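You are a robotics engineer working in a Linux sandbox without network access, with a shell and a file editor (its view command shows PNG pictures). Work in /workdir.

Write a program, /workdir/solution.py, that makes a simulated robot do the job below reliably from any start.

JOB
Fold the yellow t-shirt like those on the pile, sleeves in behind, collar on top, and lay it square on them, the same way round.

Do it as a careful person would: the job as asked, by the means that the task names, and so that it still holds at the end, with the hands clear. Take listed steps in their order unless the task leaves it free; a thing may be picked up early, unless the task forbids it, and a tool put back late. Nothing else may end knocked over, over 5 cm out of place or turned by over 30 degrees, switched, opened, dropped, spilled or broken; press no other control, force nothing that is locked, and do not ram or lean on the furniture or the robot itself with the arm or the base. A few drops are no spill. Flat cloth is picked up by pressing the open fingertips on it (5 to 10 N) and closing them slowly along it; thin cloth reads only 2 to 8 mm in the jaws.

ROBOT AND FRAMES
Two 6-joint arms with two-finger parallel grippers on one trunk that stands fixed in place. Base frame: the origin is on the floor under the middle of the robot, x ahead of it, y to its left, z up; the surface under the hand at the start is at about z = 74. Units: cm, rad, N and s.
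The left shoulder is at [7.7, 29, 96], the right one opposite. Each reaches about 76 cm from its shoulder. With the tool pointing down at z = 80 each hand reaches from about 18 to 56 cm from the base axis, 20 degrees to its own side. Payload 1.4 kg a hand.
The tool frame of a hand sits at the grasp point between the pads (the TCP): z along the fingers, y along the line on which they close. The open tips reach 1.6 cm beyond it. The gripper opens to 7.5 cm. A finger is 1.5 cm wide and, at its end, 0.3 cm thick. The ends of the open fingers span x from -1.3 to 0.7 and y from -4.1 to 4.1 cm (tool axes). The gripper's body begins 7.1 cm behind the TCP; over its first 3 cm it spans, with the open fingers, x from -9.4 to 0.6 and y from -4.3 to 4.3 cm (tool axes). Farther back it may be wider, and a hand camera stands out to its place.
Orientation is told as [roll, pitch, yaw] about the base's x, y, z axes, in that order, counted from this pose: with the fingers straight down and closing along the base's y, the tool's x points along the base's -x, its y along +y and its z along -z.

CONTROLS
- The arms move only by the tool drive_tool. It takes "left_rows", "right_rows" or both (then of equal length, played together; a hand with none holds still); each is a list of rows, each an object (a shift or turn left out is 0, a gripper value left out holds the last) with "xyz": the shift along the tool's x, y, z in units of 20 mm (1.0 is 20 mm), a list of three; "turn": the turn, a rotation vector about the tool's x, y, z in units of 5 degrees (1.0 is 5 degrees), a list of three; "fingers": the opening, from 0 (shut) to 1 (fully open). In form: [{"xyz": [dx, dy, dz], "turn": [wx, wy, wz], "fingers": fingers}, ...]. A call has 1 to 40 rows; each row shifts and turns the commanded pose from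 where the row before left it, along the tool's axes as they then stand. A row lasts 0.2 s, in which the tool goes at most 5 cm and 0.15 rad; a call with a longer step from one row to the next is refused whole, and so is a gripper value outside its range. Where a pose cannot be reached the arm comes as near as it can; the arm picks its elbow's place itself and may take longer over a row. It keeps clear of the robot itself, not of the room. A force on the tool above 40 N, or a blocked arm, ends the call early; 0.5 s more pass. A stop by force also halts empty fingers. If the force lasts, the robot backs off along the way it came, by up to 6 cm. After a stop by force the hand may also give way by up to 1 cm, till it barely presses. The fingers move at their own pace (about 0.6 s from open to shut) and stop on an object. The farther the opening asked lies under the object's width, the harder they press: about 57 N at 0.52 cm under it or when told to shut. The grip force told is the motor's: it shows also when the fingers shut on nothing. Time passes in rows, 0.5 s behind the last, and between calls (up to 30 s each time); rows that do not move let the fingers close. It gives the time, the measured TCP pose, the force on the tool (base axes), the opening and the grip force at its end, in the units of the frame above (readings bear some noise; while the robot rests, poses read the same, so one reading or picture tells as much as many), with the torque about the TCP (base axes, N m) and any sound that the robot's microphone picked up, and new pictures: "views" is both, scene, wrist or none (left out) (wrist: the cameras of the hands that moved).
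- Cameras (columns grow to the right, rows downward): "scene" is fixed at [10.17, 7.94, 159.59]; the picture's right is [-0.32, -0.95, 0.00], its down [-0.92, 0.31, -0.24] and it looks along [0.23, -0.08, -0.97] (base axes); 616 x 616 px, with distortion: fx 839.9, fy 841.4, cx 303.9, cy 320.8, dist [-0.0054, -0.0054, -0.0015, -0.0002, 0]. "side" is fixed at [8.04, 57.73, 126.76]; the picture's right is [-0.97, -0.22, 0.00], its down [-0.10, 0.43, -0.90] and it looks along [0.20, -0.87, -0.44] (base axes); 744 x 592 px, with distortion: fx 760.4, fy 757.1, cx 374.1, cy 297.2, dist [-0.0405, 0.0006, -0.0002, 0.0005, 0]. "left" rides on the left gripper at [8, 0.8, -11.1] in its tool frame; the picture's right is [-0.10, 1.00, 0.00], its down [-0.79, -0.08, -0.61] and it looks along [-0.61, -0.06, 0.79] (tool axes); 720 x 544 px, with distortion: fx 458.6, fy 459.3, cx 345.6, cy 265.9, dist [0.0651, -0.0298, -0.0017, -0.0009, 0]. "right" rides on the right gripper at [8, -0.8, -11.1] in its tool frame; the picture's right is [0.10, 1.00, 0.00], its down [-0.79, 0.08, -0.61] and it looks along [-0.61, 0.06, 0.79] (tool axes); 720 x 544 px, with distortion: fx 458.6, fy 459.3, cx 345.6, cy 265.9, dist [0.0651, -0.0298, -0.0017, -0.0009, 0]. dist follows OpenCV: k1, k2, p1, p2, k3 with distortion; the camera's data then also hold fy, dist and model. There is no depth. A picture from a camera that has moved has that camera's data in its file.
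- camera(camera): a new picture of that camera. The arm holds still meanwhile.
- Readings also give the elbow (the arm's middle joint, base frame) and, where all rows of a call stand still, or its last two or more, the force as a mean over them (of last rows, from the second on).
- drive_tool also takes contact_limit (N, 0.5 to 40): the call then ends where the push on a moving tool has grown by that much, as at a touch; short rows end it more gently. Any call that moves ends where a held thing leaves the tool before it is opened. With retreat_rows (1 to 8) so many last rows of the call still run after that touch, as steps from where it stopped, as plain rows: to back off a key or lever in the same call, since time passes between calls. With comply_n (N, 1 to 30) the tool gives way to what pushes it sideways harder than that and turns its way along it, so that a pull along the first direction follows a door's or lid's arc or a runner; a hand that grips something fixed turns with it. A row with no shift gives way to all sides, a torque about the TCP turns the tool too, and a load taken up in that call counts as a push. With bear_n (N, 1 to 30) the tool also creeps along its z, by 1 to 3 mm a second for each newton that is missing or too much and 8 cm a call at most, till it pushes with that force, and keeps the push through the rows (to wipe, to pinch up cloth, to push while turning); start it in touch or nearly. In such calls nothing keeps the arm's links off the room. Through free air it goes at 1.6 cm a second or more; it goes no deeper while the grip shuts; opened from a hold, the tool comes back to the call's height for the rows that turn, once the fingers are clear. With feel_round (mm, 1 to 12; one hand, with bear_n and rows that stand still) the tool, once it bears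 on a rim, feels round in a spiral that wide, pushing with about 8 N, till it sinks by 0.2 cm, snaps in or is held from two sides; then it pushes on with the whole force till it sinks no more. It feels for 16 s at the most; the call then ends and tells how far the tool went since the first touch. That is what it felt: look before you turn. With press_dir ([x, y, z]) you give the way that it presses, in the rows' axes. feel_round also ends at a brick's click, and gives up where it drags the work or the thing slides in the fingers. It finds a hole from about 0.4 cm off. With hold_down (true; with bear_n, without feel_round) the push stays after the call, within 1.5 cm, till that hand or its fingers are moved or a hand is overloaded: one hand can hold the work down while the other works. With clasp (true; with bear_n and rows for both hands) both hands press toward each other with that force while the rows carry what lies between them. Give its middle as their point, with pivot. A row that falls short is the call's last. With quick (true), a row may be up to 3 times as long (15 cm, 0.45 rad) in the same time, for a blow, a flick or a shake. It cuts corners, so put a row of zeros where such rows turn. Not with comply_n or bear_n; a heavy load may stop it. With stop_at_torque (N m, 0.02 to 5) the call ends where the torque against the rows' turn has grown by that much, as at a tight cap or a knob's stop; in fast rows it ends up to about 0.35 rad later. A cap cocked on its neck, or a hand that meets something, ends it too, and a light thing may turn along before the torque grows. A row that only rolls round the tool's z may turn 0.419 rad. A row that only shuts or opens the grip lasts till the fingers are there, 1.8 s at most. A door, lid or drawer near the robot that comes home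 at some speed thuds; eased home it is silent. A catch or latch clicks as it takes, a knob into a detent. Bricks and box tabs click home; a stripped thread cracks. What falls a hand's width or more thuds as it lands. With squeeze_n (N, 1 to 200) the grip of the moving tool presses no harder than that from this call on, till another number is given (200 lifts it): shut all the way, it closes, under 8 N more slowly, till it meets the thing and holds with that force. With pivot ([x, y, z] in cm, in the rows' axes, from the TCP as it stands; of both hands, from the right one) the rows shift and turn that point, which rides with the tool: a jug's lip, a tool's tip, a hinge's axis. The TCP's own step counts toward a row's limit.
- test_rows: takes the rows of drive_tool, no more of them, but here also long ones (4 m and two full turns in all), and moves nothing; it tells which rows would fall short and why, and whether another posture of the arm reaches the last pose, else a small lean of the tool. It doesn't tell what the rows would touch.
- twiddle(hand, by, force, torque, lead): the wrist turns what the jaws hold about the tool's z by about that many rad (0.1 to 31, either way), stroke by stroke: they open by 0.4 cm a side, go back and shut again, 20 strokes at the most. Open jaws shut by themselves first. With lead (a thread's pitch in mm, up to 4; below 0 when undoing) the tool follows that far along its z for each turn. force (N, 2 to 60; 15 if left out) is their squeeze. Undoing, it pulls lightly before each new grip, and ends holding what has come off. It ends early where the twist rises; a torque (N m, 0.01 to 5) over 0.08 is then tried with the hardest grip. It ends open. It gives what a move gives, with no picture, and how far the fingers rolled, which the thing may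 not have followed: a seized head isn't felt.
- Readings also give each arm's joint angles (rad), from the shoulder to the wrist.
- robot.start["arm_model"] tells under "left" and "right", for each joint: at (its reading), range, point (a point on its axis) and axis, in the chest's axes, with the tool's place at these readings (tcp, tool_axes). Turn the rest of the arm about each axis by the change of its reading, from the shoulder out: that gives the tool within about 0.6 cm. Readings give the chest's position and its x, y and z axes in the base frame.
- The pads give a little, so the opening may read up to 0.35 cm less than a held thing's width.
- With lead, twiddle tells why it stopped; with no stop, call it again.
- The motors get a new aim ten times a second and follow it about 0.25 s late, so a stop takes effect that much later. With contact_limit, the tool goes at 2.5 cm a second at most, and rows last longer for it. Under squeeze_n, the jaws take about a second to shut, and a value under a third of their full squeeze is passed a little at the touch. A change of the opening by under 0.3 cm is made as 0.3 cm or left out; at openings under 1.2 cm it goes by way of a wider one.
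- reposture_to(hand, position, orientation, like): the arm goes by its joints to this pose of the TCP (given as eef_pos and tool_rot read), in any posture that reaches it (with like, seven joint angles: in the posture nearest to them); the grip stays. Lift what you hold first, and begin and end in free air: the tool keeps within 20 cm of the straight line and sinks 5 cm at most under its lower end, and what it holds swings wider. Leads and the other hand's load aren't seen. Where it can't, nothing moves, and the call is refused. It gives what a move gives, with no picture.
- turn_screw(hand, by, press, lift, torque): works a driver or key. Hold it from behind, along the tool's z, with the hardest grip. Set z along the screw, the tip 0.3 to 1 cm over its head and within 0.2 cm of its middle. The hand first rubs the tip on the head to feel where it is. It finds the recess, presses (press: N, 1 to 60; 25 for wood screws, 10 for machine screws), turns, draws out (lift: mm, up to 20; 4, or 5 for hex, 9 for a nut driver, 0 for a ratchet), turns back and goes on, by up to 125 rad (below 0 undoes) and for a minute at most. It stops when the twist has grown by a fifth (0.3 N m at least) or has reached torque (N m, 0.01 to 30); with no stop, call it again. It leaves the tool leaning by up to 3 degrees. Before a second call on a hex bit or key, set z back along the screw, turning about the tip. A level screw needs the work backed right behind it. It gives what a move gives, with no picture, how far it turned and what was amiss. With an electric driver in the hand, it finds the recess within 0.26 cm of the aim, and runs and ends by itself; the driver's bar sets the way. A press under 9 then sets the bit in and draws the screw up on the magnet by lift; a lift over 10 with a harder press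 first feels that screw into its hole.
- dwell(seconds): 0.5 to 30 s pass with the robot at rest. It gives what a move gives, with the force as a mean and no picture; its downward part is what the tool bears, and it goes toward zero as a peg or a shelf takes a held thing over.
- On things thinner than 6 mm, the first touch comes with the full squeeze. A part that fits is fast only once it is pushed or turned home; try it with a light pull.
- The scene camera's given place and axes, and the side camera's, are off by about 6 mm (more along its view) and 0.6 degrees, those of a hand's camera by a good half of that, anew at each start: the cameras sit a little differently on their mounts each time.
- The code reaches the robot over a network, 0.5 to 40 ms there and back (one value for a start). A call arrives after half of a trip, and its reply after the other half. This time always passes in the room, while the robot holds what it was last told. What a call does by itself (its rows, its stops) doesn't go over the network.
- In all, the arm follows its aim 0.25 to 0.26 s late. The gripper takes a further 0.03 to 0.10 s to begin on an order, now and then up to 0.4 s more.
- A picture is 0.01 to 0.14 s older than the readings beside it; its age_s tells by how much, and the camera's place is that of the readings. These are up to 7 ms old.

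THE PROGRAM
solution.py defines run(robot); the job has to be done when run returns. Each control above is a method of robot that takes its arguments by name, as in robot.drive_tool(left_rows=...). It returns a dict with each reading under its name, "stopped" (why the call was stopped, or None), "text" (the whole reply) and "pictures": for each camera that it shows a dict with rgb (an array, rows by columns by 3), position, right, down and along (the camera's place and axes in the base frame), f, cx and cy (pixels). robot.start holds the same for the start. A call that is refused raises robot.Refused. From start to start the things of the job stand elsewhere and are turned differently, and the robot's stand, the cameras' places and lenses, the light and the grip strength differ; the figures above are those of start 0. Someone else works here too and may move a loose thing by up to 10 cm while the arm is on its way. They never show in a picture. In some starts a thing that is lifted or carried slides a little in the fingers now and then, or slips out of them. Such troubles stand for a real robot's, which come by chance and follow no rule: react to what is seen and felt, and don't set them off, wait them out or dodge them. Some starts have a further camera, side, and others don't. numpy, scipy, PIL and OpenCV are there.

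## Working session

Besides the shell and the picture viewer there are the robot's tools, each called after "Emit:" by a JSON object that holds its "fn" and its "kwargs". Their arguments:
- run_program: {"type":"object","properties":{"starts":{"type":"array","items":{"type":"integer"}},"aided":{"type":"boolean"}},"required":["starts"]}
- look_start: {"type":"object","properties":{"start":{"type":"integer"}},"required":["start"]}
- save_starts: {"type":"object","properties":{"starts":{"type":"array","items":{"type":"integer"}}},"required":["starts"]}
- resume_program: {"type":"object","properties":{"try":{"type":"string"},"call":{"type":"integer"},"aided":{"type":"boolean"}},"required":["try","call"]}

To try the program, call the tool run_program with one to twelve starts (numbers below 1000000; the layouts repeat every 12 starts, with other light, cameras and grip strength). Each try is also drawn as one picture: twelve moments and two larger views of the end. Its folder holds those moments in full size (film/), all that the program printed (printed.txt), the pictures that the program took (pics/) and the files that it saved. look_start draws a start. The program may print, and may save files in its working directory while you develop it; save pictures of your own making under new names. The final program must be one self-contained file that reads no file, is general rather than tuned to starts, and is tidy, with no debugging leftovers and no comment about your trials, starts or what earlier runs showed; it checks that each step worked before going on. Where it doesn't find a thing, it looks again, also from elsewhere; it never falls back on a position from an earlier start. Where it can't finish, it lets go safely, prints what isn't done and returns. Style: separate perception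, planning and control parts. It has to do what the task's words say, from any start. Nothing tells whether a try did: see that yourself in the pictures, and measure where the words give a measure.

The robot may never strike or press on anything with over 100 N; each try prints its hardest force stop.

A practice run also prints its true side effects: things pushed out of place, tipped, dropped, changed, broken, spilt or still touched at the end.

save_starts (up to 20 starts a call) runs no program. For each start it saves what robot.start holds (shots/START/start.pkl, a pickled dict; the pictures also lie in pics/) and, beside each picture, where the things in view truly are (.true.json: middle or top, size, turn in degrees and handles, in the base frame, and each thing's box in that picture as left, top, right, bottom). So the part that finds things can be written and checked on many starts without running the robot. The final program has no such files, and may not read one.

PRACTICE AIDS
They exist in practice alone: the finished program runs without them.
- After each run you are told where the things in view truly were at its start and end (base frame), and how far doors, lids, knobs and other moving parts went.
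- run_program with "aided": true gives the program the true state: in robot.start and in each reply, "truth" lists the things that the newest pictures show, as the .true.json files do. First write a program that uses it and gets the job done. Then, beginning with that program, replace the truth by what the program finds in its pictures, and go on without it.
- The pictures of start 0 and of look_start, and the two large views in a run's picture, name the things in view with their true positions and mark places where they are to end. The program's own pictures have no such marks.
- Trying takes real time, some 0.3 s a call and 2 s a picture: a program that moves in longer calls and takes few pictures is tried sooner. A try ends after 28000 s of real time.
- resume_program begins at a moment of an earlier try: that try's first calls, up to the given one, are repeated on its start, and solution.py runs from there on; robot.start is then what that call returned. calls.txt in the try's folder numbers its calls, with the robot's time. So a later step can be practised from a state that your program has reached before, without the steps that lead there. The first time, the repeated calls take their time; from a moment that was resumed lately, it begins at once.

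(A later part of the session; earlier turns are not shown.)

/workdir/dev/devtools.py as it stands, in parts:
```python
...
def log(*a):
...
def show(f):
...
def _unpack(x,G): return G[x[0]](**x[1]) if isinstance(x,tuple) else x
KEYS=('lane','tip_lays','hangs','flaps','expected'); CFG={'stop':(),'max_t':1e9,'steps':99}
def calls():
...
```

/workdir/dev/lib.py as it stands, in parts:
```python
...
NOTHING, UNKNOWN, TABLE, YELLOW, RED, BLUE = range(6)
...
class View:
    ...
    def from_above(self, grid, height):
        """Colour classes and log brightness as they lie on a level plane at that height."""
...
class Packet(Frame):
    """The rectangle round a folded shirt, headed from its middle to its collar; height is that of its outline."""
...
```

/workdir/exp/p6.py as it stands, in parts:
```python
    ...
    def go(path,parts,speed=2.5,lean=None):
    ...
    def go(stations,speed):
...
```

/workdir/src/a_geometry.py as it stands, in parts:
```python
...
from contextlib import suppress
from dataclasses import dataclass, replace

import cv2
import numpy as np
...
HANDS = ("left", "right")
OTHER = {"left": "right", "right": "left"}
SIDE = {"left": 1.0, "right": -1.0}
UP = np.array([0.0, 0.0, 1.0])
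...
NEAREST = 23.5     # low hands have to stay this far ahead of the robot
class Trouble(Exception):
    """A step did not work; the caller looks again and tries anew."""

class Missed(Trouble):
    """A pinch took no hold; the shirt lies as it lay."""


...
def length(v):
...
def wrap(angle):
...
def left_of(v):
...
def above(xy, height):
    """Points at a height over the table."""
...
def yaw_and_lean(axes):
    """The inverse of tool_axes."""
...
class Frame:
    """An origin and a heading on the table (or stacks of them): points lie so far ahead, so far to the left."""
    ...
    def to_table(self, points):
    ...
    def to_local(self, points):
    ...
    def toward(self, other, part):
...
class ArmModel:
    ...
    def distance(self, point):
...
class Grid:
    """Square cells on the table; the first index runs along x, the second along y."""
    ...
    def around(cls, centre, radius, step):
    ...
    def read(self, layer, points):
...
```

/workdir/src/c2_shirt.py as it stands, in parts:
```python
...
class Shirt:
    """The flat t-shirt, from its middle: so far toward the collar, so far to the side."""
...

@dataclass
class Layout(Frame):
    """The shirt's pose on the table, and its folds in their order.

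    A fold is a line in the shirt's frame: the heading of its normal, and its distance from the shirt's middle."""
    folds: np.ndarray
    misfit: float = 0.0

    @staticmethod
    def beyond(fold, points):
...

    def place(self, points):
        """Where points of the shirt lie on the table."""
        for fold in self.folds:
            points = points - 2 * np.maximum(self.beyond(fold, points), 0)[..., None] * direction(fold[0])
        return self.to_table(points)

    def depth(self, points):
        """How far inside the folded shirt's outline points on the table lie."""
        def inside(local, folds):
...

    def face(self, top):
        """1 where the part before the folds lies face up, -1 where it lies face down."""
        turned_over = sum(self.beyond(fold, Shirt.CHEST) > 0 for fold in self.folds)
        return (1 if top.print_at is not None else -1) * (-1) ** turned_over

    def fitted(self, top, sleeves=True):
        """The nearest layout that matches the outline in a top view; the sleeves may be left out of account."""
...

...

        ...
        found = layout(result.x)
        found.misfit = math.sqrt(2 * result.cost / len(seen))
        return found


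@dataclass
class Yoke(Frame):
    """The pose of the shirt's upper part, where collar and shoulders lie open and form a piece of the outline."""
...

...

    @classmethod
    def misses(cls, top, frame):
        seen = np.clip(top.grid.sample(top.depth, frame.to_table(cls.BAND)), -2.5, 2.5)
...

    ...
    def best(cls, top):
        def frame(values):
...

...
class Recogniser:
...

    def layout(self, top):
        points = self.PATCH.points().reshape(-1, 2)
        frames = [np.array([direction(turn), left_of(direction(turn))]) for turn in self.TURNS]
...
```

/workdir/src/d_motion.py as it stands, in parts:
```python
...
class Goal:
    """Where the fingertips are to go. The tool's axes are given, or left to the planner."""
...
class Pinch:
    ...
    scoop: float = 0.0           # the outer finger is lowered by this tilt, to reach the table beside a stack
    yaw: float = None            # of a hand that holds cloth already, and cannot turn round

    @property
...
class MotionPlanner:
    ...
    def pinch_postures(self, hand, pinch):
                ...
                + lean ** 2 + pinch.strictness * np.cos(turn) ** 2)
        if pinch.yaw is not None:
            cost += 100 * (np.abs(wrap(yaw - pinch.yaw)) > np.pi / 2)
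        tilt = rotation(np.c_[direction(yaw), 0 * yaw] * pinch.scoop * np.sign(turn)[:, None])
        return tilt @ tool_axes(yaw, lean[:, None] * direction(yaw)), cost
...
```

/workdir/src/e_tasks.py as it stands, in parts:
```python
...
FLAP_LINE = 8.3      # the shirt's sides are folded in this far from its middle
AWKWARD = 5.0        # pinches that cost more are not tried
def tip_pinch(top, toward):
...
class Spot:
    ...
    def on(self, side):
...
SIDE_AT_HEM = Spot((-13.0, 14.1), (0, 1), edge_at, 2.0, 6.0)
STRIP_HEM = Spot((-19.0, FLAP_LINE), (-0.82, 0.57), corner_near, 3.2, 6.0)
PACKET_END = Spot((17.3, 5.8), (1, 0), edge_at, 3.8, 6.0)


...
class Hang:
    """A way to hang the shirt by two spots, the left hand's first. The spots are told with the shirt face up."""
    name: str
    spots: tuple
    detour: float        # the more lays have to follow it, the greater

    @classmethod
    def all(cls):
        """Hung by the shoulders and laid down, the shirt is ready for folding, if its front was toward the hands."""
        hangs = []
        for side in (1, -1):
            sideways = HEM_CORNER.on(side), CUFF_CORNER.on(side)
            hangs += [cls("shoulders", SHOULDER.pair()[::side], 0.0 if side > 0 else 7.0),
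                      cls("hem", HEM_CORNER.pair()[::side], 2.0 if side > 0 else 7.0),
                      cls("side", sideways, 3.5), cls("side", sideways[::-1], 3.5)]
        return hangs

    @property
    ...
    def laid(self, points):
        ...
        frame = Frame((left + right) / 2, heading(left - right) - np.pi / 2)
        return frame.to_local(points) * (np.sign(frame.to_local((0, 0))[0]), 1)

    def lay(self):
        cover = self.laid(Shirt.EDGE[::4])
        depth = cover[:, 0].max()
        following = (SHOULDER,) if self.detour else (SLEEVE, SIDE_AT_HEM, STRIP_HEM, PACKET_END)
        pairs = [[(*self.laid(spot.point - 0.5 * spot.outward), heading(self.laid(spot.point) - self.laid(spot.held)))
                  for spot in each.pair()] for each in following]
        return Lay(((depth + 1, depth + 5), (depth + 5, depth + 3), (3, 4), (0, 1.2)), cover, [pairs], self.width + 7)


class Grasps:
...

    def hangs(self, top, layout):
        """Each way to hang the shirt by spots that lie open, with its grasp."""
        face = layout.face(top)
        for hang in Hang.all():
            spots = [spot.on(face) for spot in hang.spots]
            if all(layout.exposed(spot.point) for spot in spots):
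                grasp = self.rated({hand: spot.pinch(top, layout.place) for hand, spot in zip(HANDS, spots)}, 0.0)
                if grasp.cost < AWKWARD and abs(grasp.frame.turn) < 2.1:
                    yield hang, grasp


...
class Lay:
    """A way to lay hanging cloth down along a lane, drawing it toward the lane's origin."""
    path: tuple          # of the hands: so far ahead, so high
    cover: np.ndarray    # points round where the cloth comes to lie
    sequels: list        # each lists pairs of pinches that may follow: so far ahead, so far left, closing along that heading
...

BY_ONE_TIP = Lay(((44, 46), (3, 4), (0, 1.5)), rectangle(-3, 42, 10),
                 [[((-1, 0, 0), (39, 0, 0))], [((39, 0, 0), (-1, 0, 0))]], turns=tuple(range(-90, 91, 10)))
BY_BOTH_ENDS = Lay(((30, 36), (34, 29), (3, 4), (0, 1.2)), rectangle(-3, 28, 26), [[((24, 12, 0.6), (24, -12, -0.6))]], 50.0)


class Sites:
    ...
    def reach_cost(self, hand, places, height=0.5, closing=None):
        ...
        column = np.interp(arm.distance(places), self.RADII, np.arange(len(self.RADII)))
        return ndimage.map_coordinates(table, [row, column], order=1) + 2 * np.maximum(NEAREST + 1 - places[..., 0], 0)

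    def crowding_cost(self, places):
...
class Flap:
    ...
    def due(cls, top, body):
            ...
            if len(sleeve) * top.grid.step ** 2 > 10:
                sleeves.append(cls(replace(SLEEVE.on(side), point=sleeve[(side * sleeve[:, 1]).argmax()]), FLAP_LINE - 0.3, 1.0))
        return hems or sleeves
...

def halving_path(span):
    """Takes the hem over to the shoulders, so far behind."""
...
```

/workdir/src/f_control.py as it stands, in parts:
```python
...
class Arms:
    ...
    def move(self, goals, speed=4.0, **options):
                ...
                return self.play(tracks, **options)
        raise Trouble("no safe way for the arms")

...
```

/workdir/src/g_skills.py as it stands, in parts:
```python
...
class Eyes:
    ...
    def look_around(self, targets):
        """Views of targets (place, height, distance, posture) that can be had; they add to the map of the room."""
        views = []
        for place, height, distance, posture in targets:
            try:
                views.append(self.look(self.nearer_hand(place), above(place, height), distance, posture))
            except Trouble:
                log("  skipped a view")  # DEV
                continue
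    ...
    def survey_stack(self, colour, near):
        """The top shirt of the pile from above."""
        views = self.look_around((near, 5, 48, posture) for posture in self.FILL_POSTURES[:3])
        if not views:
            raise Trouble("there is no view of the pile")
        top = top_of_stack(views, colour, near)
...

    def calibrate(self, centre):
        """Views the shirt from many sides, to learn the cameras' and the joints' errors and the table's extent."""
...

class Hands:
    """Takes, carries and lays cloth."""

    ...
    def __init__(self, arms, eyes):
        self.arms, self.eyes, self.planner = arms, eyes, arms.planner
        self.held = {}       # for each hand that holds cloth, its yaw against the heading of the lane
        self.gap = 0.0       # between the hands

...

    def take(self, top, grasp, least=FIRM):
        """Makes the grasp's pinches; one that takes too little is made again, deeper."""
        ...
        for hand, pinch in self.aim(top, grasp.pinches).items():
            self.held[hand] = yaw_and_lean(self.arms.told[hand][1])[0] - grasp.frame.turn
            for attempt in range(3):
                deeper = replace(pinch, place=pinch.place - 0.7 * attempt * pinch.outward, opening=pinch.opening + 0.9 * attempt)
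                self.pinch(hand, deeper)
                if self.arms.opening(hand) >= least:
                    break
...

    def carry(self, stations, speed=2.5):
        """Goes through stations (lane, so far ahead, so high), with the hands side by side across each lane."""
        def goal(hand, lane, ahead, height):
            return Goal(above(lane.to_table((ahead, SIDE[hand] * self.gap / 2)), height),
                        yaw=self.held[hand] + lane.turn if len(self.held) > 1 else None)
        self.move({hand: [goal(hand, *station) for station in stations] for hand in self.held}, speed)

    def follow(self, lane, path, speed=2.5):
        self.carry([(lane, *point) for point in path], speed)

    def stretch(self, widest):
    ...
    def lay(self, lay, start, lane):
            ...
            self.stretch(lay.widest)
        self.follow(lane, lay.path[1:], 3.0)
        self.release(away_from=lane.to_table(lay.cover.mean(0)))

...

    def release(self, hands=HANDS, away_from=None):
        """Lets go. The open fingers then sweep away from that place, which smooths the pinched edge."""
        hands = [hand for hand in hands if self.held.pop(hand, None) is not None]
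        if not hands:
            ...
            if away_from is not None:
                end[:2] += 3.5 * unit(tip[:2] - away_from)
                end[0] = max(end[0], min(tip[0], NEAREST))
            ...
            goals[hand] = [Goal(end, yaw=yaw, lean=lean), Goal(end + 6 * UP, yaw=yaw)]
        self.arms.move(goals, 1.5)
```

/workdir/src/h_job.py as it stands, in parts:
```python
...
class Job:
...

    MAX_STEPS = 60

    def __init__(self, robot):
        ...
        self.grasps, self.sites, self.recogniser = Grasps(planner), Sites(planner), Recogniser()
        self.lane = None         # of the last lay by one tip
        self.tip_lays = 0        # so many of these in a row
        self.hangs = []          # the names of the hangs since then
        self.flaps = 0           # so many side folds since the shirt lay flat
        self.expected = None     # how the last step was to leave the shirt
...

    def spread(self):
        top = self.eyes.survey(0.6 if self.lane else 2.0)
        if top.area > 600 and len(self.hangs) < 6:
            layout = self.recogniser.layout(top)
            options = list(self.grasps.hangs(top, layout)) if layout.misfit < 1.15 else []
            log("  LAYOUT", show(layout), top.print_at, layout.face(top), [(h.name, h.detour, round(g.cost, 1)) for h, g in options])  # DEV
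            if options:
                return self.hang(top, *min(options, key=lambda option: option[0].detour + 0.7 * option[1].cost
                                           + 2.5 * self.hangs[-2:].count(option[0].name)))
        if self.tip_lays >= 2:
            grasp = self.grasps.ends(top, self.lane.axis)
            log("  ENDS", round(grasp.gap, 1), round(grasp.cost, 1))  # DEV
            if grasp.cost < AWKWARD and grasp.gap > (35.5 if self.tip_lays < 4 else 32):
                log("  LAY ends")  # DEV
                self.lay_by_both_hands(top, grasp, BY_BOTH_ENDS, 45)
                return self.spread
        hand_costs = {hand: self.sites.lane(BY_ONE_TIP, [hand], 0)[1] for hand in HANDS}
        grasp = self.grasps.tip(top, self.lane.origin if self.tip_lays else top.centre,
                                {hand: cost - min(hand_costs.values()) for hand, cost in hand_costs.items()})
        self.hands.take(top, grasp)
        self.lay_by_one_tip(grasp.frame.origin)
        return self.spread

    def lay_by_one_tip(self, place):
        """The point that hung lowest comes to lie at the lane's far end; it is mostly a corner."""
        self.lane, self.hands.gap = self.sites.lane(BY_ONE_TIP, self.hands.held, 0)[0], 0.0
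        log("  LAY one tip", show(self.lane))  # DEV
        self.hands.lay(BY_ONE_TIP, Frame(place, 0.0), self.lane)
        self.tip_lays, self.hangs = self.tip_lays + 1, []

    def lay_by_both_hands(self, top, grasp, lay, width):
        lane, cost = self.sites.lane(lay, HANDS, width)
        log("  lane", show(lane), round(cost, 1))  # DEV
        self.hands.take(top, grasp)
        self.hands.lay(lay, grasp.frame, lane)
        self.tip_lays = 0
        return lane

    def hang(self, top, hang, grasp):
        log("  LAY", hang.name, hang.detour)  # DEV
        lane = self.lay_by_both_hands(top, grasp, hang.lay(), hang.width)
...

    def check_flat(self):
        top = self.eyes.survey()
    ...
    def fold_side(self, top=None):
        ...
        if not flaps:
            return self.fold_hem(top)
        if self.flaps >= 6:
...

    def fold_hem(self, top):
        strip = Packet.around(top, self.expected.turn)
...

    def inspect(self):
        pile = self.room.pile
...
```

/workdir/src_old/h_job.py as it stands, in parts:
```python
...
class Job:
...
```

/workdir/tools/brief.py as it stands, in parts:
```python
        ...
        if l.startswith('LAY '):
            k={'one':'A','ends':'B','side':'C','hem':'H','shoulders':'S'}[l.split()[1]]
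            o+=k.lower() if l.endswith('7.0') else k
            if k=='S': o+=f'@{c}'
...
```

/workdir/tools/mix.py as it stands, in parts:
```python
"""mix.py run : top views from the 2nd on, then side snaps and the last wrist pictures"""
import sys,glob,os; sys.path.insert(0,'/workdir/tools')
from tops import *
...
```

View /workdir/v/a.jpg

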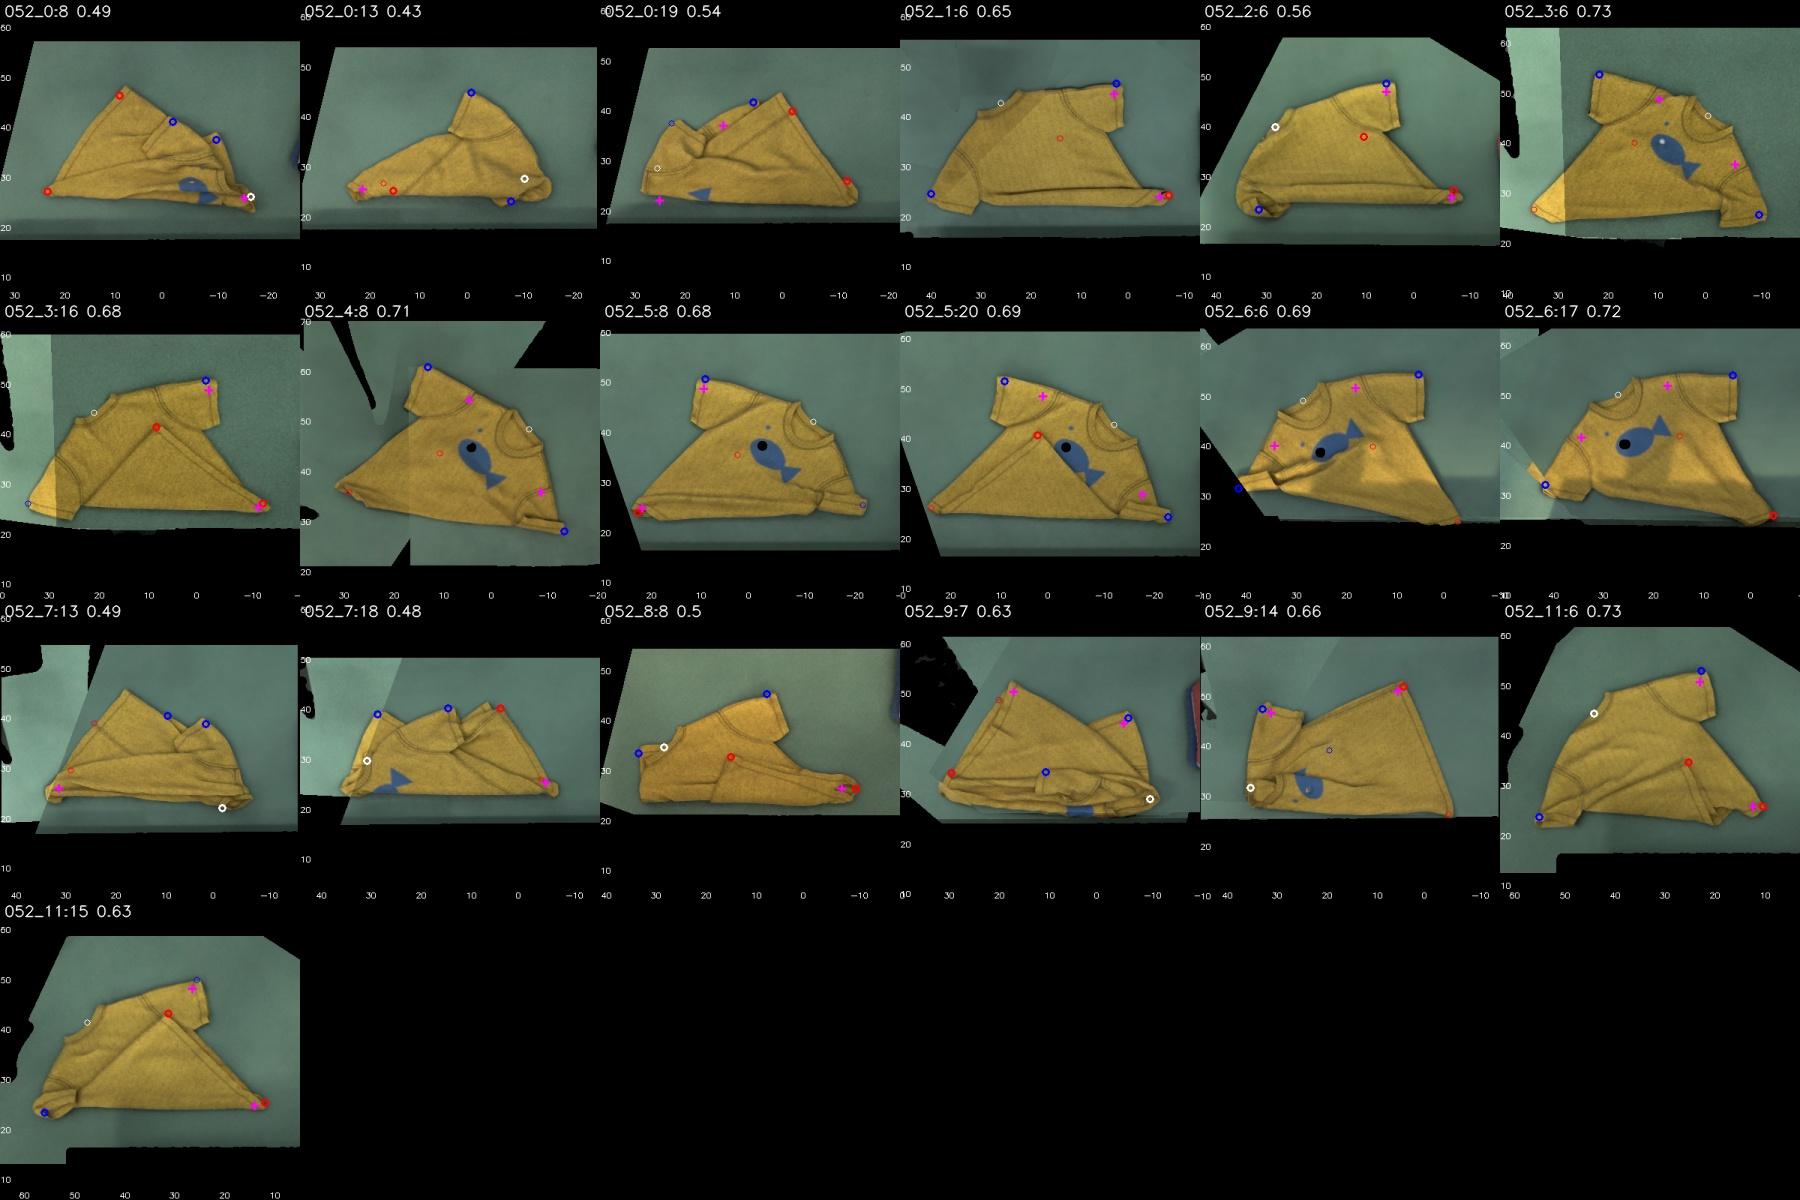

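```bash
cd /workdir; cp -r src src_v2; cat > /tmp/e1.py <<'EOF'
import sys; sys.path.insert(0,'/workdir/tools')
from sub import sub
sub('src/d_motion.py',
("""    yaw: float = None            # of a hand that holds cloth already, and cannot turn round
""",""),
("""        if pinch.yaw is not None:
            cost += 100 * (np.abs(wrap(yaw - pinch.yaw)) > np.pi / 2)
""",""))
sub('src/c2_shirt.py',
("""    def face(self, top):
        \"\"\"1 where the part before the folds lies face up, -1 where it lies face down.\"\"\"
        turned_over = sum(self.beyond(fold, Shirt.CHEST) > 0 for fold in self.folds)
        return (1 if top.print_at is not None else -1) * (-1) ** turned_over

""",""),
("""    folds: np.ndarray
    misfit: float = 0.0
""","""    folds: np.ndarray
    misfit: float = 0.0
    face: int = 1            # of the part before the folds: 1 up, -1 down
"""),
("""        found.misfit = math.sqrt(2 * result.cost / len(seen))
""","""        found.misfit = math.sqrt(2 * result.cost / len(seen))
        turned_over = sum(self.beyond(fold, Shirt.CHEST) > 0 for fold in found.folds)
        found.face = (1 if top.print_at is not None else -1) * (-1) ** turned_over
"""),
("""    @classmethod
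    def misses(cls, top, frame):""","""    def place(self, points):
        return self.to_table(points)

    def exposed(self, point):
        return True

    @classmethod
    def misses(cls, top, frame):"""),
("""    def layout(self, top):
""","""    def recognise(self, top):
        \"\"\"The shirt's layout and its yoke; None for what cannot be made out. A small bundle has to fit the better.\"\"\"
        layout, yoke = self.layout(top) if top.area > 670 else None, Yoke.best(top)
        log("  SEEN", layout and (show(layout), layout.face), show(yoke), round(yoke.misfit, 2), yoke.face)  # DEV
        if layout and layout.misfit > (1.15 if top.area > 900 else 0.75):
            layout = None
        agreed = layout and length(layout.place(Shirt.NECK) - yoke.place(Shirt.NECK)) < 2.5
        limit = 0.3 if agreed else 0.19 if yoke.face < 0 else 0.28 if top.area > 520 else 0.23
        return layout, yoke if yoke.misfit < limit else None

    def layout(self, top):
"""))
sub('src/e_tasks.py',
("""STRIP_HEM = Spot((-19.0, FLAP_LINE), (-0.82, 0.57), corner_near, 3.2, 6.0)
PACKET_END = Spot((17.3, 5.8), (1, 0), edge_at, 3.8, 6.0)
""","""STRIP_SHOULDER = Spot((16.9, 7.2), (0.9, 0.44), edge_at, 3.0, 6.0)
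PACKET_SIDE = Spot((-7.0, 9.0), (0, 1), edge_at, 2.6, 6.0)
"""),
("""    detour: float        # the more lays have to follow it, the greater

    @classmethod
    def all(cls):
        \"\"\"Hung by the shoulders and laid down, the shirt is ready for folding, if its front was toward the hands.\"\"\"
        hangs = []
        for side in (1, -1):
            sideways = HEM_CORNER.on(side), CUFF_CORNER.on(side)
            hangs += [cls("shoulders", SHOULDER.pair()[::side], 0.0 if side > 0 else 7.0),
                      cls("hem", HEM_CORNER.pair()[::side], 2.0 if side > 0 else 7.0),
                      cls("side", sideways, 3.5), cls("side", sideways[::-1], 3.5)]
        return hangs
""","""    detour: float        # the more lays have to follow it, the greater
    slack: float = 0.0   # so much cloth is left bunched at the hands, to keep the far end within reach
"""),
("""        return frame.to_local(points) * (np.sign(frame.to_local((0, 0))[0]), 1)
""","""        return frame.to_local(points) * (np.sign(frame.to_local((0, 0))[0]), 1) - (self.slack, 0)
"""),
("""        cover = self.laid(Shirt.EDGE[::4])
""","""        cover = np.maximum(self.laid(Shirt.EDGE[::4]), (-2 if self.slack else -np.inf, -np.inf))
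"""),
("(SLEEVE, SIDE_AT_HEM, STRIP_HEM, PACKET_END)","(SLEEVE, SIDE_AT_HEM, STRIP_SHOULDER, PACKET_SIDE)"),
("""        return Lay(((depth + 1, depth + 5), (depth + 5, depth + 3), (3, 4), (0, 1.2)), cover, [pairs], self.width + 7)
""","""        path = np.array([(depth + 1, depth + 5), (depth + 5, depth + 3), (3, 4), (0, 0)]) + (0, self.slack)
        path[-1] = 0, 1.2 + self.slack / 4
        return Lay(self.name, tuple(path), cover, [pairs], self.width + 7)


# Hung by the shoulders with its front toward the robot, the shirt is laid face down, ready for folding.
# The other hangs bring the shoulders to where they can be taken that way round.
SHOULDER_HANG = Hang("shoulders", SHOULDER.pair(), 0.0)
OTHER_HANGS = [Hang("hem", HEM_CORNER.pair(), 2.0, 7.0)] + [
    Hang("side", (spot.on(side), CUFF_CORNER.on(side))[::order], detour)
    for spot, detour in ((HEM_CORNER, 3.5), (SIDE_AT_HEM, 4.5)) for side in (1, -1) for order in (1, -1)]
"""),
("""    def hangs(self, top, layout):
        \"\"\"Each way to hang the shirt by spots that lie open, with its grasp.\"\"\"
        face = layout.face(top)
        for hang in Hang.all():
            spots = [spot.on(face) for spot in hang.spots]
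            if all(layout.exposed(spot.point) for spot in spots):
                grasp = self.rated({hand: spot.pinch(top, layout.place) for hand, spot in zip(HANDS, spots)}, 0.0)
                if grasp.cost < AWKWARD and abs(grasp.frame.turn) < 2.1:
                    yield hang, grasp
""","""    def apex(self, top, axis):
        \"\"\"The corner that hung lowest between two hands, and the nearer end of the edge that they held.\"\"\"
        apex = tip_pinch(top, axis)
        options = [self.either_way([apex, tip_pinch(top, side * left_of(axis) - 0.4 * axis)], 0.0) for side in (1, -1)]
        return min(options, key=lambda grasp: grasp.cost + 0.4 * abs(grasp.gap - 24))

    def hangs(self, top, layout, yoke):
        \"\"\"Each way to hang the shirt by spots that lie open, with its grasp.\"\"\"
        for hang, known in [(SHOULDER_HANG, yoke)] + [(hang, layout) for hang in OTHER_HANGS]:
            spots = [spot.on(known.face) for spot in hang.spots] if known else []
            if spots and all(known.exposed(spot.point) for spot in spots):
                grasp = self.rated({hand: spot.pinch(top, known.place) for hand, spot in zip(HANDS, spots)}, 0.0)
                log("  option", hang.name, round(grasp.cost, 1), round(np.degrees(grasp.frame.turn)), round(grasp.gap / hang.width, 2))  # DEV
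                if grasp.cost < AWKWARD and abs(grasp.frame.turn) < 2.1 and 0.72 < grasp.gap / hang.width < 1.25:
                    yield hang, grasp
"""),
("""    path: tuple          # of the hands: so far ahead, so high
""","""    name: str
    path: tuple          # of the hands: so far ahead, so high
"""),
("BY_ONE_TIP = Lay(((44","BY_ONE_TIP = Lay(\"tip\", ((44"),
("""BY_BOTH_ENDS = Lay(((30, 36), (34, 29), (3, 4), (0, 1.2)), rectangle(-3, 28, 26), [[((24, 12, 0.6), (24, -12, -0.6))]], 50.0)
""","""BY_BOTH_ENDS = Lay("ends", ((30, 36), (34, 29), (3, 4), (0, 1.2)), rectangle(-3, 28, 26),
                   [[((24, 12, 0.6), (24, -12, -0.6))]], 50.0)
BY_APEX = Lay("apex", ((38, 43), (42, 40), (3, 4), (0, 1.2)), rectangle(-3, 38, 20), [[((31, 12, 0.6), (31, -12, -0.6))]], 50.0)
"""),
("""        return ndimage.map_coordinates(table, [row, column], order=1) + 2 * np.maximum(NEAREST + 1 - places[..., 0], 0)
""","""        return (ndimage.map_coordinates(table, [row, column], order=1) + 2 * np.maximum(NEAREST + 1 - places[..., 0], 0)
                + 0.7 * np.maximum(26 - self.planner.arms[OTHER[hand]].distance(places), 0))
"""),
("FLAP_LINE - 0.3, 1.0))","FLAP_LINE - 0.8, 1.0))"),
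)
s=open('src/e_tasks.py').read()
s=s[:s.index('def halving_path')]+'''# Paths of two hands along a lane: so far ahead, so high, and a third figure for the hands' attitude.

HEM_DRAW = 6.7       # about so far the hem follows as the shoulders are lifted
SHOULDER_LIFT = (0, 4, 0.0), (-1, 9, 0.1), (-2.5, 13, 0.2)


def halving_path(end):
    """Takes the lifted shoulders over to the hem, so far ahead; the third figure is how far they have turned over."""
    return (end - 19, 14, 0.4), (end - 12, 14.5, 0.5), (end - 6, 11.5, 0.7), (end - 2, 6.5, 0.9), (end, 2.8, 1.0)


def raising_path(base, height):
    """Peels a packet off its base; the third figure pitches the fingers along with it."""
    return (0, base + 5, 0.2), (-2, base + 11, 0.5), (-5, height, 0.8)


def lowering_path(drop, base):
    """Sets a packet's fold, which hangs so far under the hands, on its base and lays the packet forward."""
    arc = [(drop * math.cos(angle), base + 0.5 + (drop - 1) * math.sin(angle), pitch) for angle, pitch in ((1.2, 0.7), (0.85, 0.5))]
    return [(0, base + drop - 0.5, 0.8), *arc, (0.88 * drop, base + 7, 0.3), (drop, base + 2.5, 0.0)]
'''
open('src/e_tasks.py','w').write(s)

sub('src/g_skills.py',
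("""    SCAN = ""","""    STACK_POSTURES = FILL_POSTURES[:3] + ((0.6, 0.35, 0.0), (-0.6, 0.35, 0.0))
    SCAN = """),
("""        views = self.look_around((near, 5, 48, posture) for posture in self.FILL_POSTURES[:3])
        if not views:
""","""        views = []
        for posture in self.STACK_POSTURES:
            if len(views) < 3:
                views += self.look_around([(near, 5, 48, posture)])
        if len(views) < 2:
"""),
("""    def calibrate(self, centre):""","""    def cloth_end(self, lane, expected):
        \"\"\"How far along the lane the cloth ends, where the scene camera sees that near the expected place.\"\"\"
        grid = Grid.around(lane.to_table((expected, 0)), 9, 0.15)
        classes = self.arms.view("scene").from_above(grid, 0.6)[0]
        ahead = expected + np.arange(-6, 7, 0.15)
        lines = np.array([grid.read(classes, lane.to_table(np.c_[ahead, 0 * ahead + aside])) for aside in range(-5, 6)])
        ends = [ahead[1:-4][(line[:-5] == YELLOW) & (line[1:-4] != YELLOW) & (line[5:] == TABLE)] for line in lines]
        ends = [end[-1] for end in ends if len(end)]
        log("  hem", np.array(ends), round(expected, 1))  # DEV
        return np.percentile(ends, 80) if len(ends) > 2 else expected

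    def calibrate(self, centre):"""),
("""class Hands:
""","""@dataclass
class Hold:
    \"\"\"How a hand stood as it took hold, against the grasp's frame.\"\"\"
    yaw: float
    lean: np.ndarray


class Hands:
"""),
("""        self.held = {}       # for each hand that holds cloth, its yaw against the heading of the lane
""","""        self.held = {}       # a Hold for each hand that holds cloth
"""),
("""    def take(self, top, grasp, least=FIRM):""","""    def take(self, top, grasp):"""),
("""            self.held[hand] = yaw_and_lean(self.arms.told[hand][1])[0] - grasp.frame.turn
""","""            yaw, lean = yaw_and_lean(self.arms.told[hand][1])
            self.held[hand] = Hold(yaw - grasp.frame.turn, grasp.frame.to_local(grasp.frame.origin + lean))
"""),
(">= least:",">= self.FIRM:"),
("""    def carry(self, stations, speed=2.5):
        \"\"\"Goes through stations (lane, so far ahead, so high), with the hands side by side across each lane.\"\"\"
        def goal(hand, lane, ahead, height):
            return Goal(above(lane.to_table((ahead, SIDE[hand] * self.gap / 2)), height),
                        yaw=self.held[hand] + lane.turn if len(self.held) > 1 else None)
        self.move({hand: [goal(hand, *station) for station in stations] for hand in self.held}, speed)

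    def follow(self, lane, path, speed=2.5):
        self.carry([(lane, *point) for point in path], speed)
""","""    def goal(self, hand, lane, ahead, height):
        \"\"\"Two hands go side by side across the lane, and turn with it.\"\"\"
        return Goal(above(lane.to_table((ahead, SIDE[hand] * self.gap / 2)), height),
                    yaw=self.held[hand].yaw + lane.turn if len(self.held) > 1 else None)

    def carry(self, stations, speed):
        \"\"\"Takes hanging cloth through stations (lane, so far ahead, so high).\"\"\"
        self.move({hand: [self.goal(hand, *station) for station in stations] for hand in self.held}, speed)

    def fold_along(self, lane, path):
        \"\"\"As the held edge turns over, each hand's yaw goes over into its mirror image, so the corners stay flat.\"\"\"
        def goal(hand, ahead, height, turned):
            plain = self.goal(hand, lane, ahead, height)
            return replace(plain, yaw=plain.yaw - turned * wrap(2 * self.held[hand].yaw + np.pi),
                           lean=-0.15 * lane.axis if turned > 0.6 else None)
        self.move({hand: [goal(hand, *point) for point in path] for hand in HANDS}, 2.5)

    def bear(self, stations, speed):
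        \"\"\"Takes a packet through stations (lane, so far ahead, so high, pitch); the hands keep their lean besides.\"\"\"
        def goal(hand, lane, ahead, height, pitch):
            return replace(self.goal(hand, lane, ahead, height),
                           lean=lane.to_table(self.held[hand].lean + (pitch, 0)) - lane.origin)
        self.move({hand: [goal(hand, *station) for station in stations] for hand in HANDS}, speed)
"""),
("""        self.follow(lane, lay.path[1:], 3.0)
""","""        self.carry([(lane, *point) for point in lay.path[1:]], 3.0)
"""),
("""    def release(self, hands=HANDS, away_from=None):
        \"\"\"Lets go. The open fingers then sweep away from that place, which smooths the pinched edge.\"\"\"
""","""    def release(self, hands=HANDS, away_from=None, sweep=3.5):
        \"\"\"Lets go. The open fingers then sweep so far away from that place, which smooths the pinched edge.\"\"\"
"""),
("end[:2] += 3.5 * unit","end[:2] += sweep * unit"),
("""        self.arms.move(goals, 1.5)
""","""        try:
            self.arms.move(goals, 1.5)
        except NoWay:
            self.arms.shift({hand: 6 * UP for hand in hands})
"""))
sub('src/a_geometry.py',("""class Missed(Trouble):""","""class NoWay(Trouble):
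    \"\"\"A move cannot be made safely; nothing has moved.\"\"\"


class Missed(Trouble):"""))
sub('src/f_control.py',('raise Trouble("no safe way for the arms")','raise NoWay("no safe way for the arms")'))

s=open('src/h_job.py').read()
a=s.index("    def spread(self):"); b=s.index("    def check_flat(self):")
s=s[:a]+'''    def spread(self):
        top = self.eyes.survey(0.6 if self.lane else 2.0)
        two_handed = list(takewhile(lambda name: name != BY_ONE_TIP.name, reversed(self.lays)))
        if len(two_handed) < 7:
            options = list(self.grasps.hangs(top, *self.recogniser.recognise(top)))
            if options:
                return self.hang(top, *min(options, key=lambda option: option[0].detour + 0.7 * option[1].cost
                                           + 2.5 * two_handed[:2].count(option[0].name)))
        if two_handed and two_handed.count(BY_APEX.name) < 2:
            grasp = self.grasps.apex(top, self.lane.axis)
            log("  APEX", round(grasp.gap, 1), round(grasp.cost, 1))  # DEV
            if grasp.cost < AWKWARD and grasp.gap > 14:
                self.lay_by_both_hands(top, grasp, BY_APEX, grasp.gap + 3)
                return self.spread
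        if self.lays[-2:] == [BY_ONE_TIP.name] * 2:
            grasp = self.grasps.ends(top, self.lane.axis)
            log("  ENDS", round(grasp.gap, 1), round(grasp.cost, 1))  # DEV
            if grasp.cost < AWKWARD and grasp.gap > 28:
                self.lay_by_both_hands(top, grasp, BY_BOTH_ENDS, 45)
                return self.spread
        hand_costs = {hand: self.sites.lane(BY_ONE_TIP, [hand], 0)[1] for hand in HANDS}
        grasp = self.grasps.tip(top, self.lane.origin if self.lays and not two_handed else top.centre,
                                {hand: cost - min(hand_costs.values()) for hand, cost in hand_costs.items()})
        self.hands.take(top, grasp)
        self.lay_by_one_tip(grasp.frame.origin)
        return self.spread

    def lay_by_one_tip(self, place):
        """The point that hung lowest comes to lie at the lane's far end; it is mostly a corner."""
        self.lane, self.hands.gap = self.sites.lane(BY_ONE_TIP, self.hands.held, 0)[0], 0.0
        log("  LAY tip", show(self.lane))  # DEV
        self.hands.lay(BY_ONE_TIP, Frame(place, 0.0), self.lane)
        self.lays.append(BY_ONE_TIP.name)

    def lay_by_both_hands(self, top, grasp, lay, width):
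        lane, cost = self.sites.lane(lay, HANDS, width)
        log("  LAY", lay.name, show(lane), round(cost, 1))  # DEV
        self.hands.take(top, grasp)
        self.hands.lay(lay, grasp.frame, lane)
        self.lane = lane
        self.lays.append(lay.name)

    def hang(self, top, hang, grasp):
        self.lay_by_both_hands(top, grasp, hang.lay(), hang.width)
        if hang.detour:
            return self.spread
        self.expected = Layout(self.lane.to_table(hang.laid(np.zeros(2))), self.lane.turn + np.pi, np.zeros((0, 2)))
        return self.check_flat

'''+s[b:]
a=s.index("    def fold_hem(self, top):"); b=s.index("    def inspect(self):")
s=s[:a]+'''    def fold_in_half(self, top):
        """Takes the shoulders over to the hem: the sleeves end inside, and the collar on top, away from the robot."""
        strip = Packet.around(top, self.expected.turn)
        log("  STRIP", show(strip))  # DEV
        if np.abs(strip.size - [37.5, 2 * FLAP_LINE + 1]).max() > 3.0 or strip.filled < 0.8:
            raise Trouble("the sides are not folded in neatly")
        corner = replace(STRIP_SHOULDER, point=strip.size / 2 - (1.8, 1.6))
        grasp = self.grasps.either_way([spot.pinch(top, strip.to_table, height=0.6, scoop=0.08) for spot in corner.pair()])
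        self.hands.take(top, grasp)
        self.hands.gap += 0.5
        held = strip.to_local(grasp.frame.origin)[0]
        lane = Frame(strip.to_table((held, 0)), strip.turn + np.pi)
        log("  HALVE", show(lane))  # DEV
        self.hands.fold_along(lane, SHOULDER_LIFT)
        hem = self.eyes.cloth_end(lane, strip.size[0] / 2 + held - HEM_DRAW)
        self.hands.fold_along(lane, halving_path(hem - (strip.size[0] / 2 - held) + 1.0))
        self.hands.release(away_from=lane.to_table((-50, 0)))
        self.expected = lane
        return self.lay_on_pile

    def lay_on_pile(self):
        """Takes the packet by its sides, a little behind the collar, and lays it on the pile from its fold on."""
        self.find_pile(self.room.pile.origin)
        top = self.eyes.survey(1.5)
        packet, pile = Packet.around(top, self.expected.turn), self.room.pile
        log("  PACKET", show(packet), top.print_at is not None and packet.to_local(top.print_at))  # DEV
        if np.abs(packet.size - pile.size - 0.8).max() > 3.0 or packet.filled < 0.8 or top.print_at is None:
            raise Trouble("the shirt is not folded neatly")
        side = replace(PACKET_SIDE, point=packet.size / 2 - (5.5, 0))
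        grasp = self.grasps.rated({hand: spot.pinch(top, packet.to_table, height=1.0, scoop=0.2)
                                   for hand, spot in zip(HANDS, side.pair())}, pile.turn)
        self.hands.take(top, grasp)
        held = packet.to_local(grasp.frame.origin)
        drop, level = held[0] + packet.size[0] / 2 + 0.5, pile.height + 1.0
        lane = Frame(pile.to_table(held - [drop - 0.5, 0]), pile.turn)
        raising = raising_path(0.0, level + drop + 3)
        ahead, height, pitch = raising[-1]
        raised = Frame(grasp.frame.to_table((ahead, 0)), grasp.frame.turn)
        self.hands.bear([(grasp.frame, *point) for point in raising]
                        + [(raised.toward(lane, part), 0, height, pitch) for part in (0.33, 0.67, 1)], 2.5)
        self.hands.bear([(lane, *point) for point in lowering_path(drop, level)], 2.0)
        self.hands.release(away_from=lane.to_table((drop, 0)), sweep=1.5)
        return self.inspect

'''+s[b:]
open('src/h_job.py','w').write(s)
sub('src/h_job.py',("MAX_STEPS = 60","MAX_STEPS = 120"),
("""        self.lane = None         # of the last lay by one tip
        self.tip_lays = 0        # so many of these in a row
        self.hangs = []          # the names of the hangs since then
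""","""        self.lays = []           # the names of the lays since the last trouble
        self.lane = None         # of the last lay
"""),
("        self.tip_lays = 0\n        hanging","        self.lays = []\n        hanging"),
("return self.fold_hem(top)","return self.fold_in_half(top)"))
sub('src/a_geometry.py',("from dataclasses import dataclass, replace\n","from dataclasses import dataclass, replace\nfrom itertools import takewhile\n"))
sub('dev/devtools.py',("KEYS=('lane','tip_lays','hangs','flaps','expected')","KEYS=('lane','lays','flaps','expected')"))
sub('tools/brief.py',("{'one':'A','ends':'B',","{'one':'A','tip':'A','apex':'D','ends':'B',"),("o+=k.lower() if l.endswith('7.0') else k","o+=k"))
EOF
python3 /tmp/e1.py; python3 tools/build.py dev "CFG['max_t']=900"; cat dev/fake.py | head -60; timeout 300 python3 dev/fake.py 0 2>&1 | tail -30
```

```text
"""A stand-in robot that only follows rows, to catch errors before a run."""
import sys,os,pickle,json,glob,numpy as np,time
from scipy.spatial.transform import Rotation as R
FD=np.diag([-1.,1,-1])
class Fake:
    class Refused(Exception): pass
    def __init__(s,n):
        s.start=pickle.load(open(f'/workdir/shots/{n}/start.pkl','rb')); s.r={k:v for k,v in s.start.items() if k not in('pictures','arm_model')}
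        d=json.load(open(f'/workdir/shots/{n}/pics/000_scene.true.json')); s.start['truth']=s.r['truth']=d if isinstance(d,list) else d['things']; s.r['stopped']=None
        s.p0={h:s.pose(h) for h in('left','right')}
        from cam import Cam; import cv2
        s.world=None
        for k in ('side','left','right','scene'):
            im=Cam(s.start['pictures'][k]).ortho(74,0,100,-70,70,0.1); hsv=cv2.cvtColor(im,cv2.COLOR_RGB2HSV); ok=(hsv[...,1]>45)&(hsv[...,2]>30)
            if s.world is None: s.world=im*0+np.uint8([75,100,85]); s.world[850:]=50; s.world[:150]=150
            s.world[ok]=im[ok]
    def pose(s,h): return np.array(s.r[h+'_eef_pos']),R.from_euler('xyz',s.r[h+'_tool_rot']).as_matrix()@FD
    def drive_tool(s,**k):
        s.r['stopped']=None
        for h in('left','right'):
            p,a=s.pose(h)
            for row in k.get(h+'_rows',[]):
                assert np.linalg.norm(row['xyz'])*2<=5*(3 if k.get('quick') else 1) and np.linalg.norm(row['turn'])*0.0873<=0.15*(3 if k.get('quick') else 1),row
                p=p+a@np.array(row['xyz'])*2; a=a@R.from_rotvec(np.radians(5)*np.array(row['turn'])).as_matrix()
                if 'fingers' in row: s.r[h+'_gripper_width']=max(0.3,7.5*row['fingers'])
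                if 'contact_limit' in k and ((p+1.6*a[:,2])[2]<74.1 or len(k)>2 and np.linalg.norm(p-s.pose('left' if h=='right' else 'right')[0])>25): s.r['stopped']='as much as was asked'; break
            if 'bear_n' in k and h+'_rows' in k: p[2]=74.2-1.6*a[2,2]
            s.r[h+'_eef_pos']=p.tolist(); s.r[h+'_tool_rot']=R.from_matrix(a@FD).as_euler('xyz').tolist()
        s.r['time_s']=round(s.r['time_s']+0.5+0.2*max(len(k.get(h+'_rows',[])) for h in('left','right')),1)
        return dict(s.r)
    def test_rows(s,**k): return {'text':'every row is in reach'}
    def camera(s,camera):
        from cam import Cam; import cv2
        pic=dict(s.start['pictures'][camera])
        if camera in s.p0:
            (p0,a0),(p,a)=s.p0[camera],s.pose(camera); T=a@a0.T
            pic['position']=p+T@(pic['position']-p0)
            for k in('right','down','along'): pic[k]=T@pic[k]
        c=Cam(pic); h,w=c.rgb.shape[:2]; uv=np.stack(np.meshgrid(np.arange(w),np.arange(h)),-1).astype(float); P=c.onplane(uv,74)
        pic['rgb']=cv2.remap(s.world,((70-P[...,1])/.1).astype(np.float32),((100-P[...,0])/.1).astype(np.float32),cv2.INTER_LINEAR)
        return {'pictures':{camera:pic},'truth':s.r['truth']}
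if __name__=='__main__':
    sys.path[:0]=['/workdir','/workdir/dev']; n=int(sys.argv[1]); d=f'/tmp/fake_start{n}'; os.system(f'rm -rf {d}; mkdir {d}'); os.chdir(d)
    import solution; t=time.time(); solution.run(Fake(n)); print('done',time.time()-t)
  close left [ 0.1 -0.3] 0.69
t=881.4 (0s) l:[39.2 10.9 77.2] e[-0. 0. 0.] 0.1d F[-0. 1. 0.] w4.2  
t=885.7 (0s) l:[38.1 9.2 74.2] e[-0. 0. 0.] 0.1d F[-0. 1. 0.] w0.3  
  HELD [0.3] 0.0
  LAY tip (27.0,-13.5,60)
t=889.4 (0s) l:[ 48.9 24.6 120. ] e[-0.1 0.  0. ] 0.1d F[-0. 1. 0.] w0.3  
t=894.3 (0s) l:[ 27. -13.5 75.5] e[ 0. -0. -0.] 0.1d F[-0. 1. 0.] w0.3  
t=895.0 (0s) l:[ 27. -13.5 75.5] e[ 0. -0. -0.] 0.1d F[-0. 1. 0.] w2.5  
t=897.1 (0s) l:[ 25.2 -16.5 81.9] e[-0. -0. -0.] 0.1d F[-0. 1. 0.] w2.5  
STEP spread t 897.1 call 606
t=901.2 (0s) l:[ 27.9 44. 100. ] e[-0.1 0. -0. ] 0.1d F[-0. 1. 0.] w7.5  
  T [[34.4, -6.0, 75.7], [33.4, -3.0, 74.1], [39.1, -2.1, 74.1], [28.6, 7.7, 74.1]] [40.2, 3.3, 74.4] 0.23 80.1
  SURVEY 36 area 295 t 901.2 cpu 104 real 93
  SEEN None (39.6,-6.4,116) 0.36 -1
  ENDS 12.9 0.6
  pinch {'left': (array([38.2,  9. ]), 0.0, array([0., 0.]))} 0.0
t=904.7 (1s) l:[39.3 10.7 79.5] e[-0. 0. 0.] 0.1d F[-0. 1. 0.] w4.2  
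t=905.4 (0s) l:[39.3 10.7 79.5] e[-0. 0. 0.] 0.1d F[-0. 1. 0.] w4.2  
  close left [ 0.1 -0.3] 0.69
t=906.5 (0s) l:[39.2 10.9 77.2] e[-0. 0. 0.] 0.1d F[-0. 1. 0.] w4.2  
t=910.8 (0s) l:[38.1 9.2 74.2] e[-0. 0. 0.] 0.1d F[-0. 1. 0.] w0.3  
  HELD [0.3] 0.0
  LAY tip (27.0,-13.5,60)
t=914.5 (0s) l:[ 48.9 24.6 120. ] e[-0.1 0.  0. ] 0.1d F[-0. 1. 0.] w0.3  
t=919.4 (0s) l:[ 27. -13.5 75.5] e[ 0. -0. -0.] 0.1d F[-0. 1. 0.] w0.3  
t=920.1 (0s) l:[ 27. -13.5 75.5] e[ 0. -0. -0.] 0.1d F[-0. 1. 0.] w2.5  
t=922.2 (0s) l:[ 25.2 -16.5 81.9] e[-0. -0. -0.] 0.1d F[-0. 1. 0.] w2.5  
STEP spread t 922.2 call 622
END cpu 105 real 95
done 94.68574976921082
```

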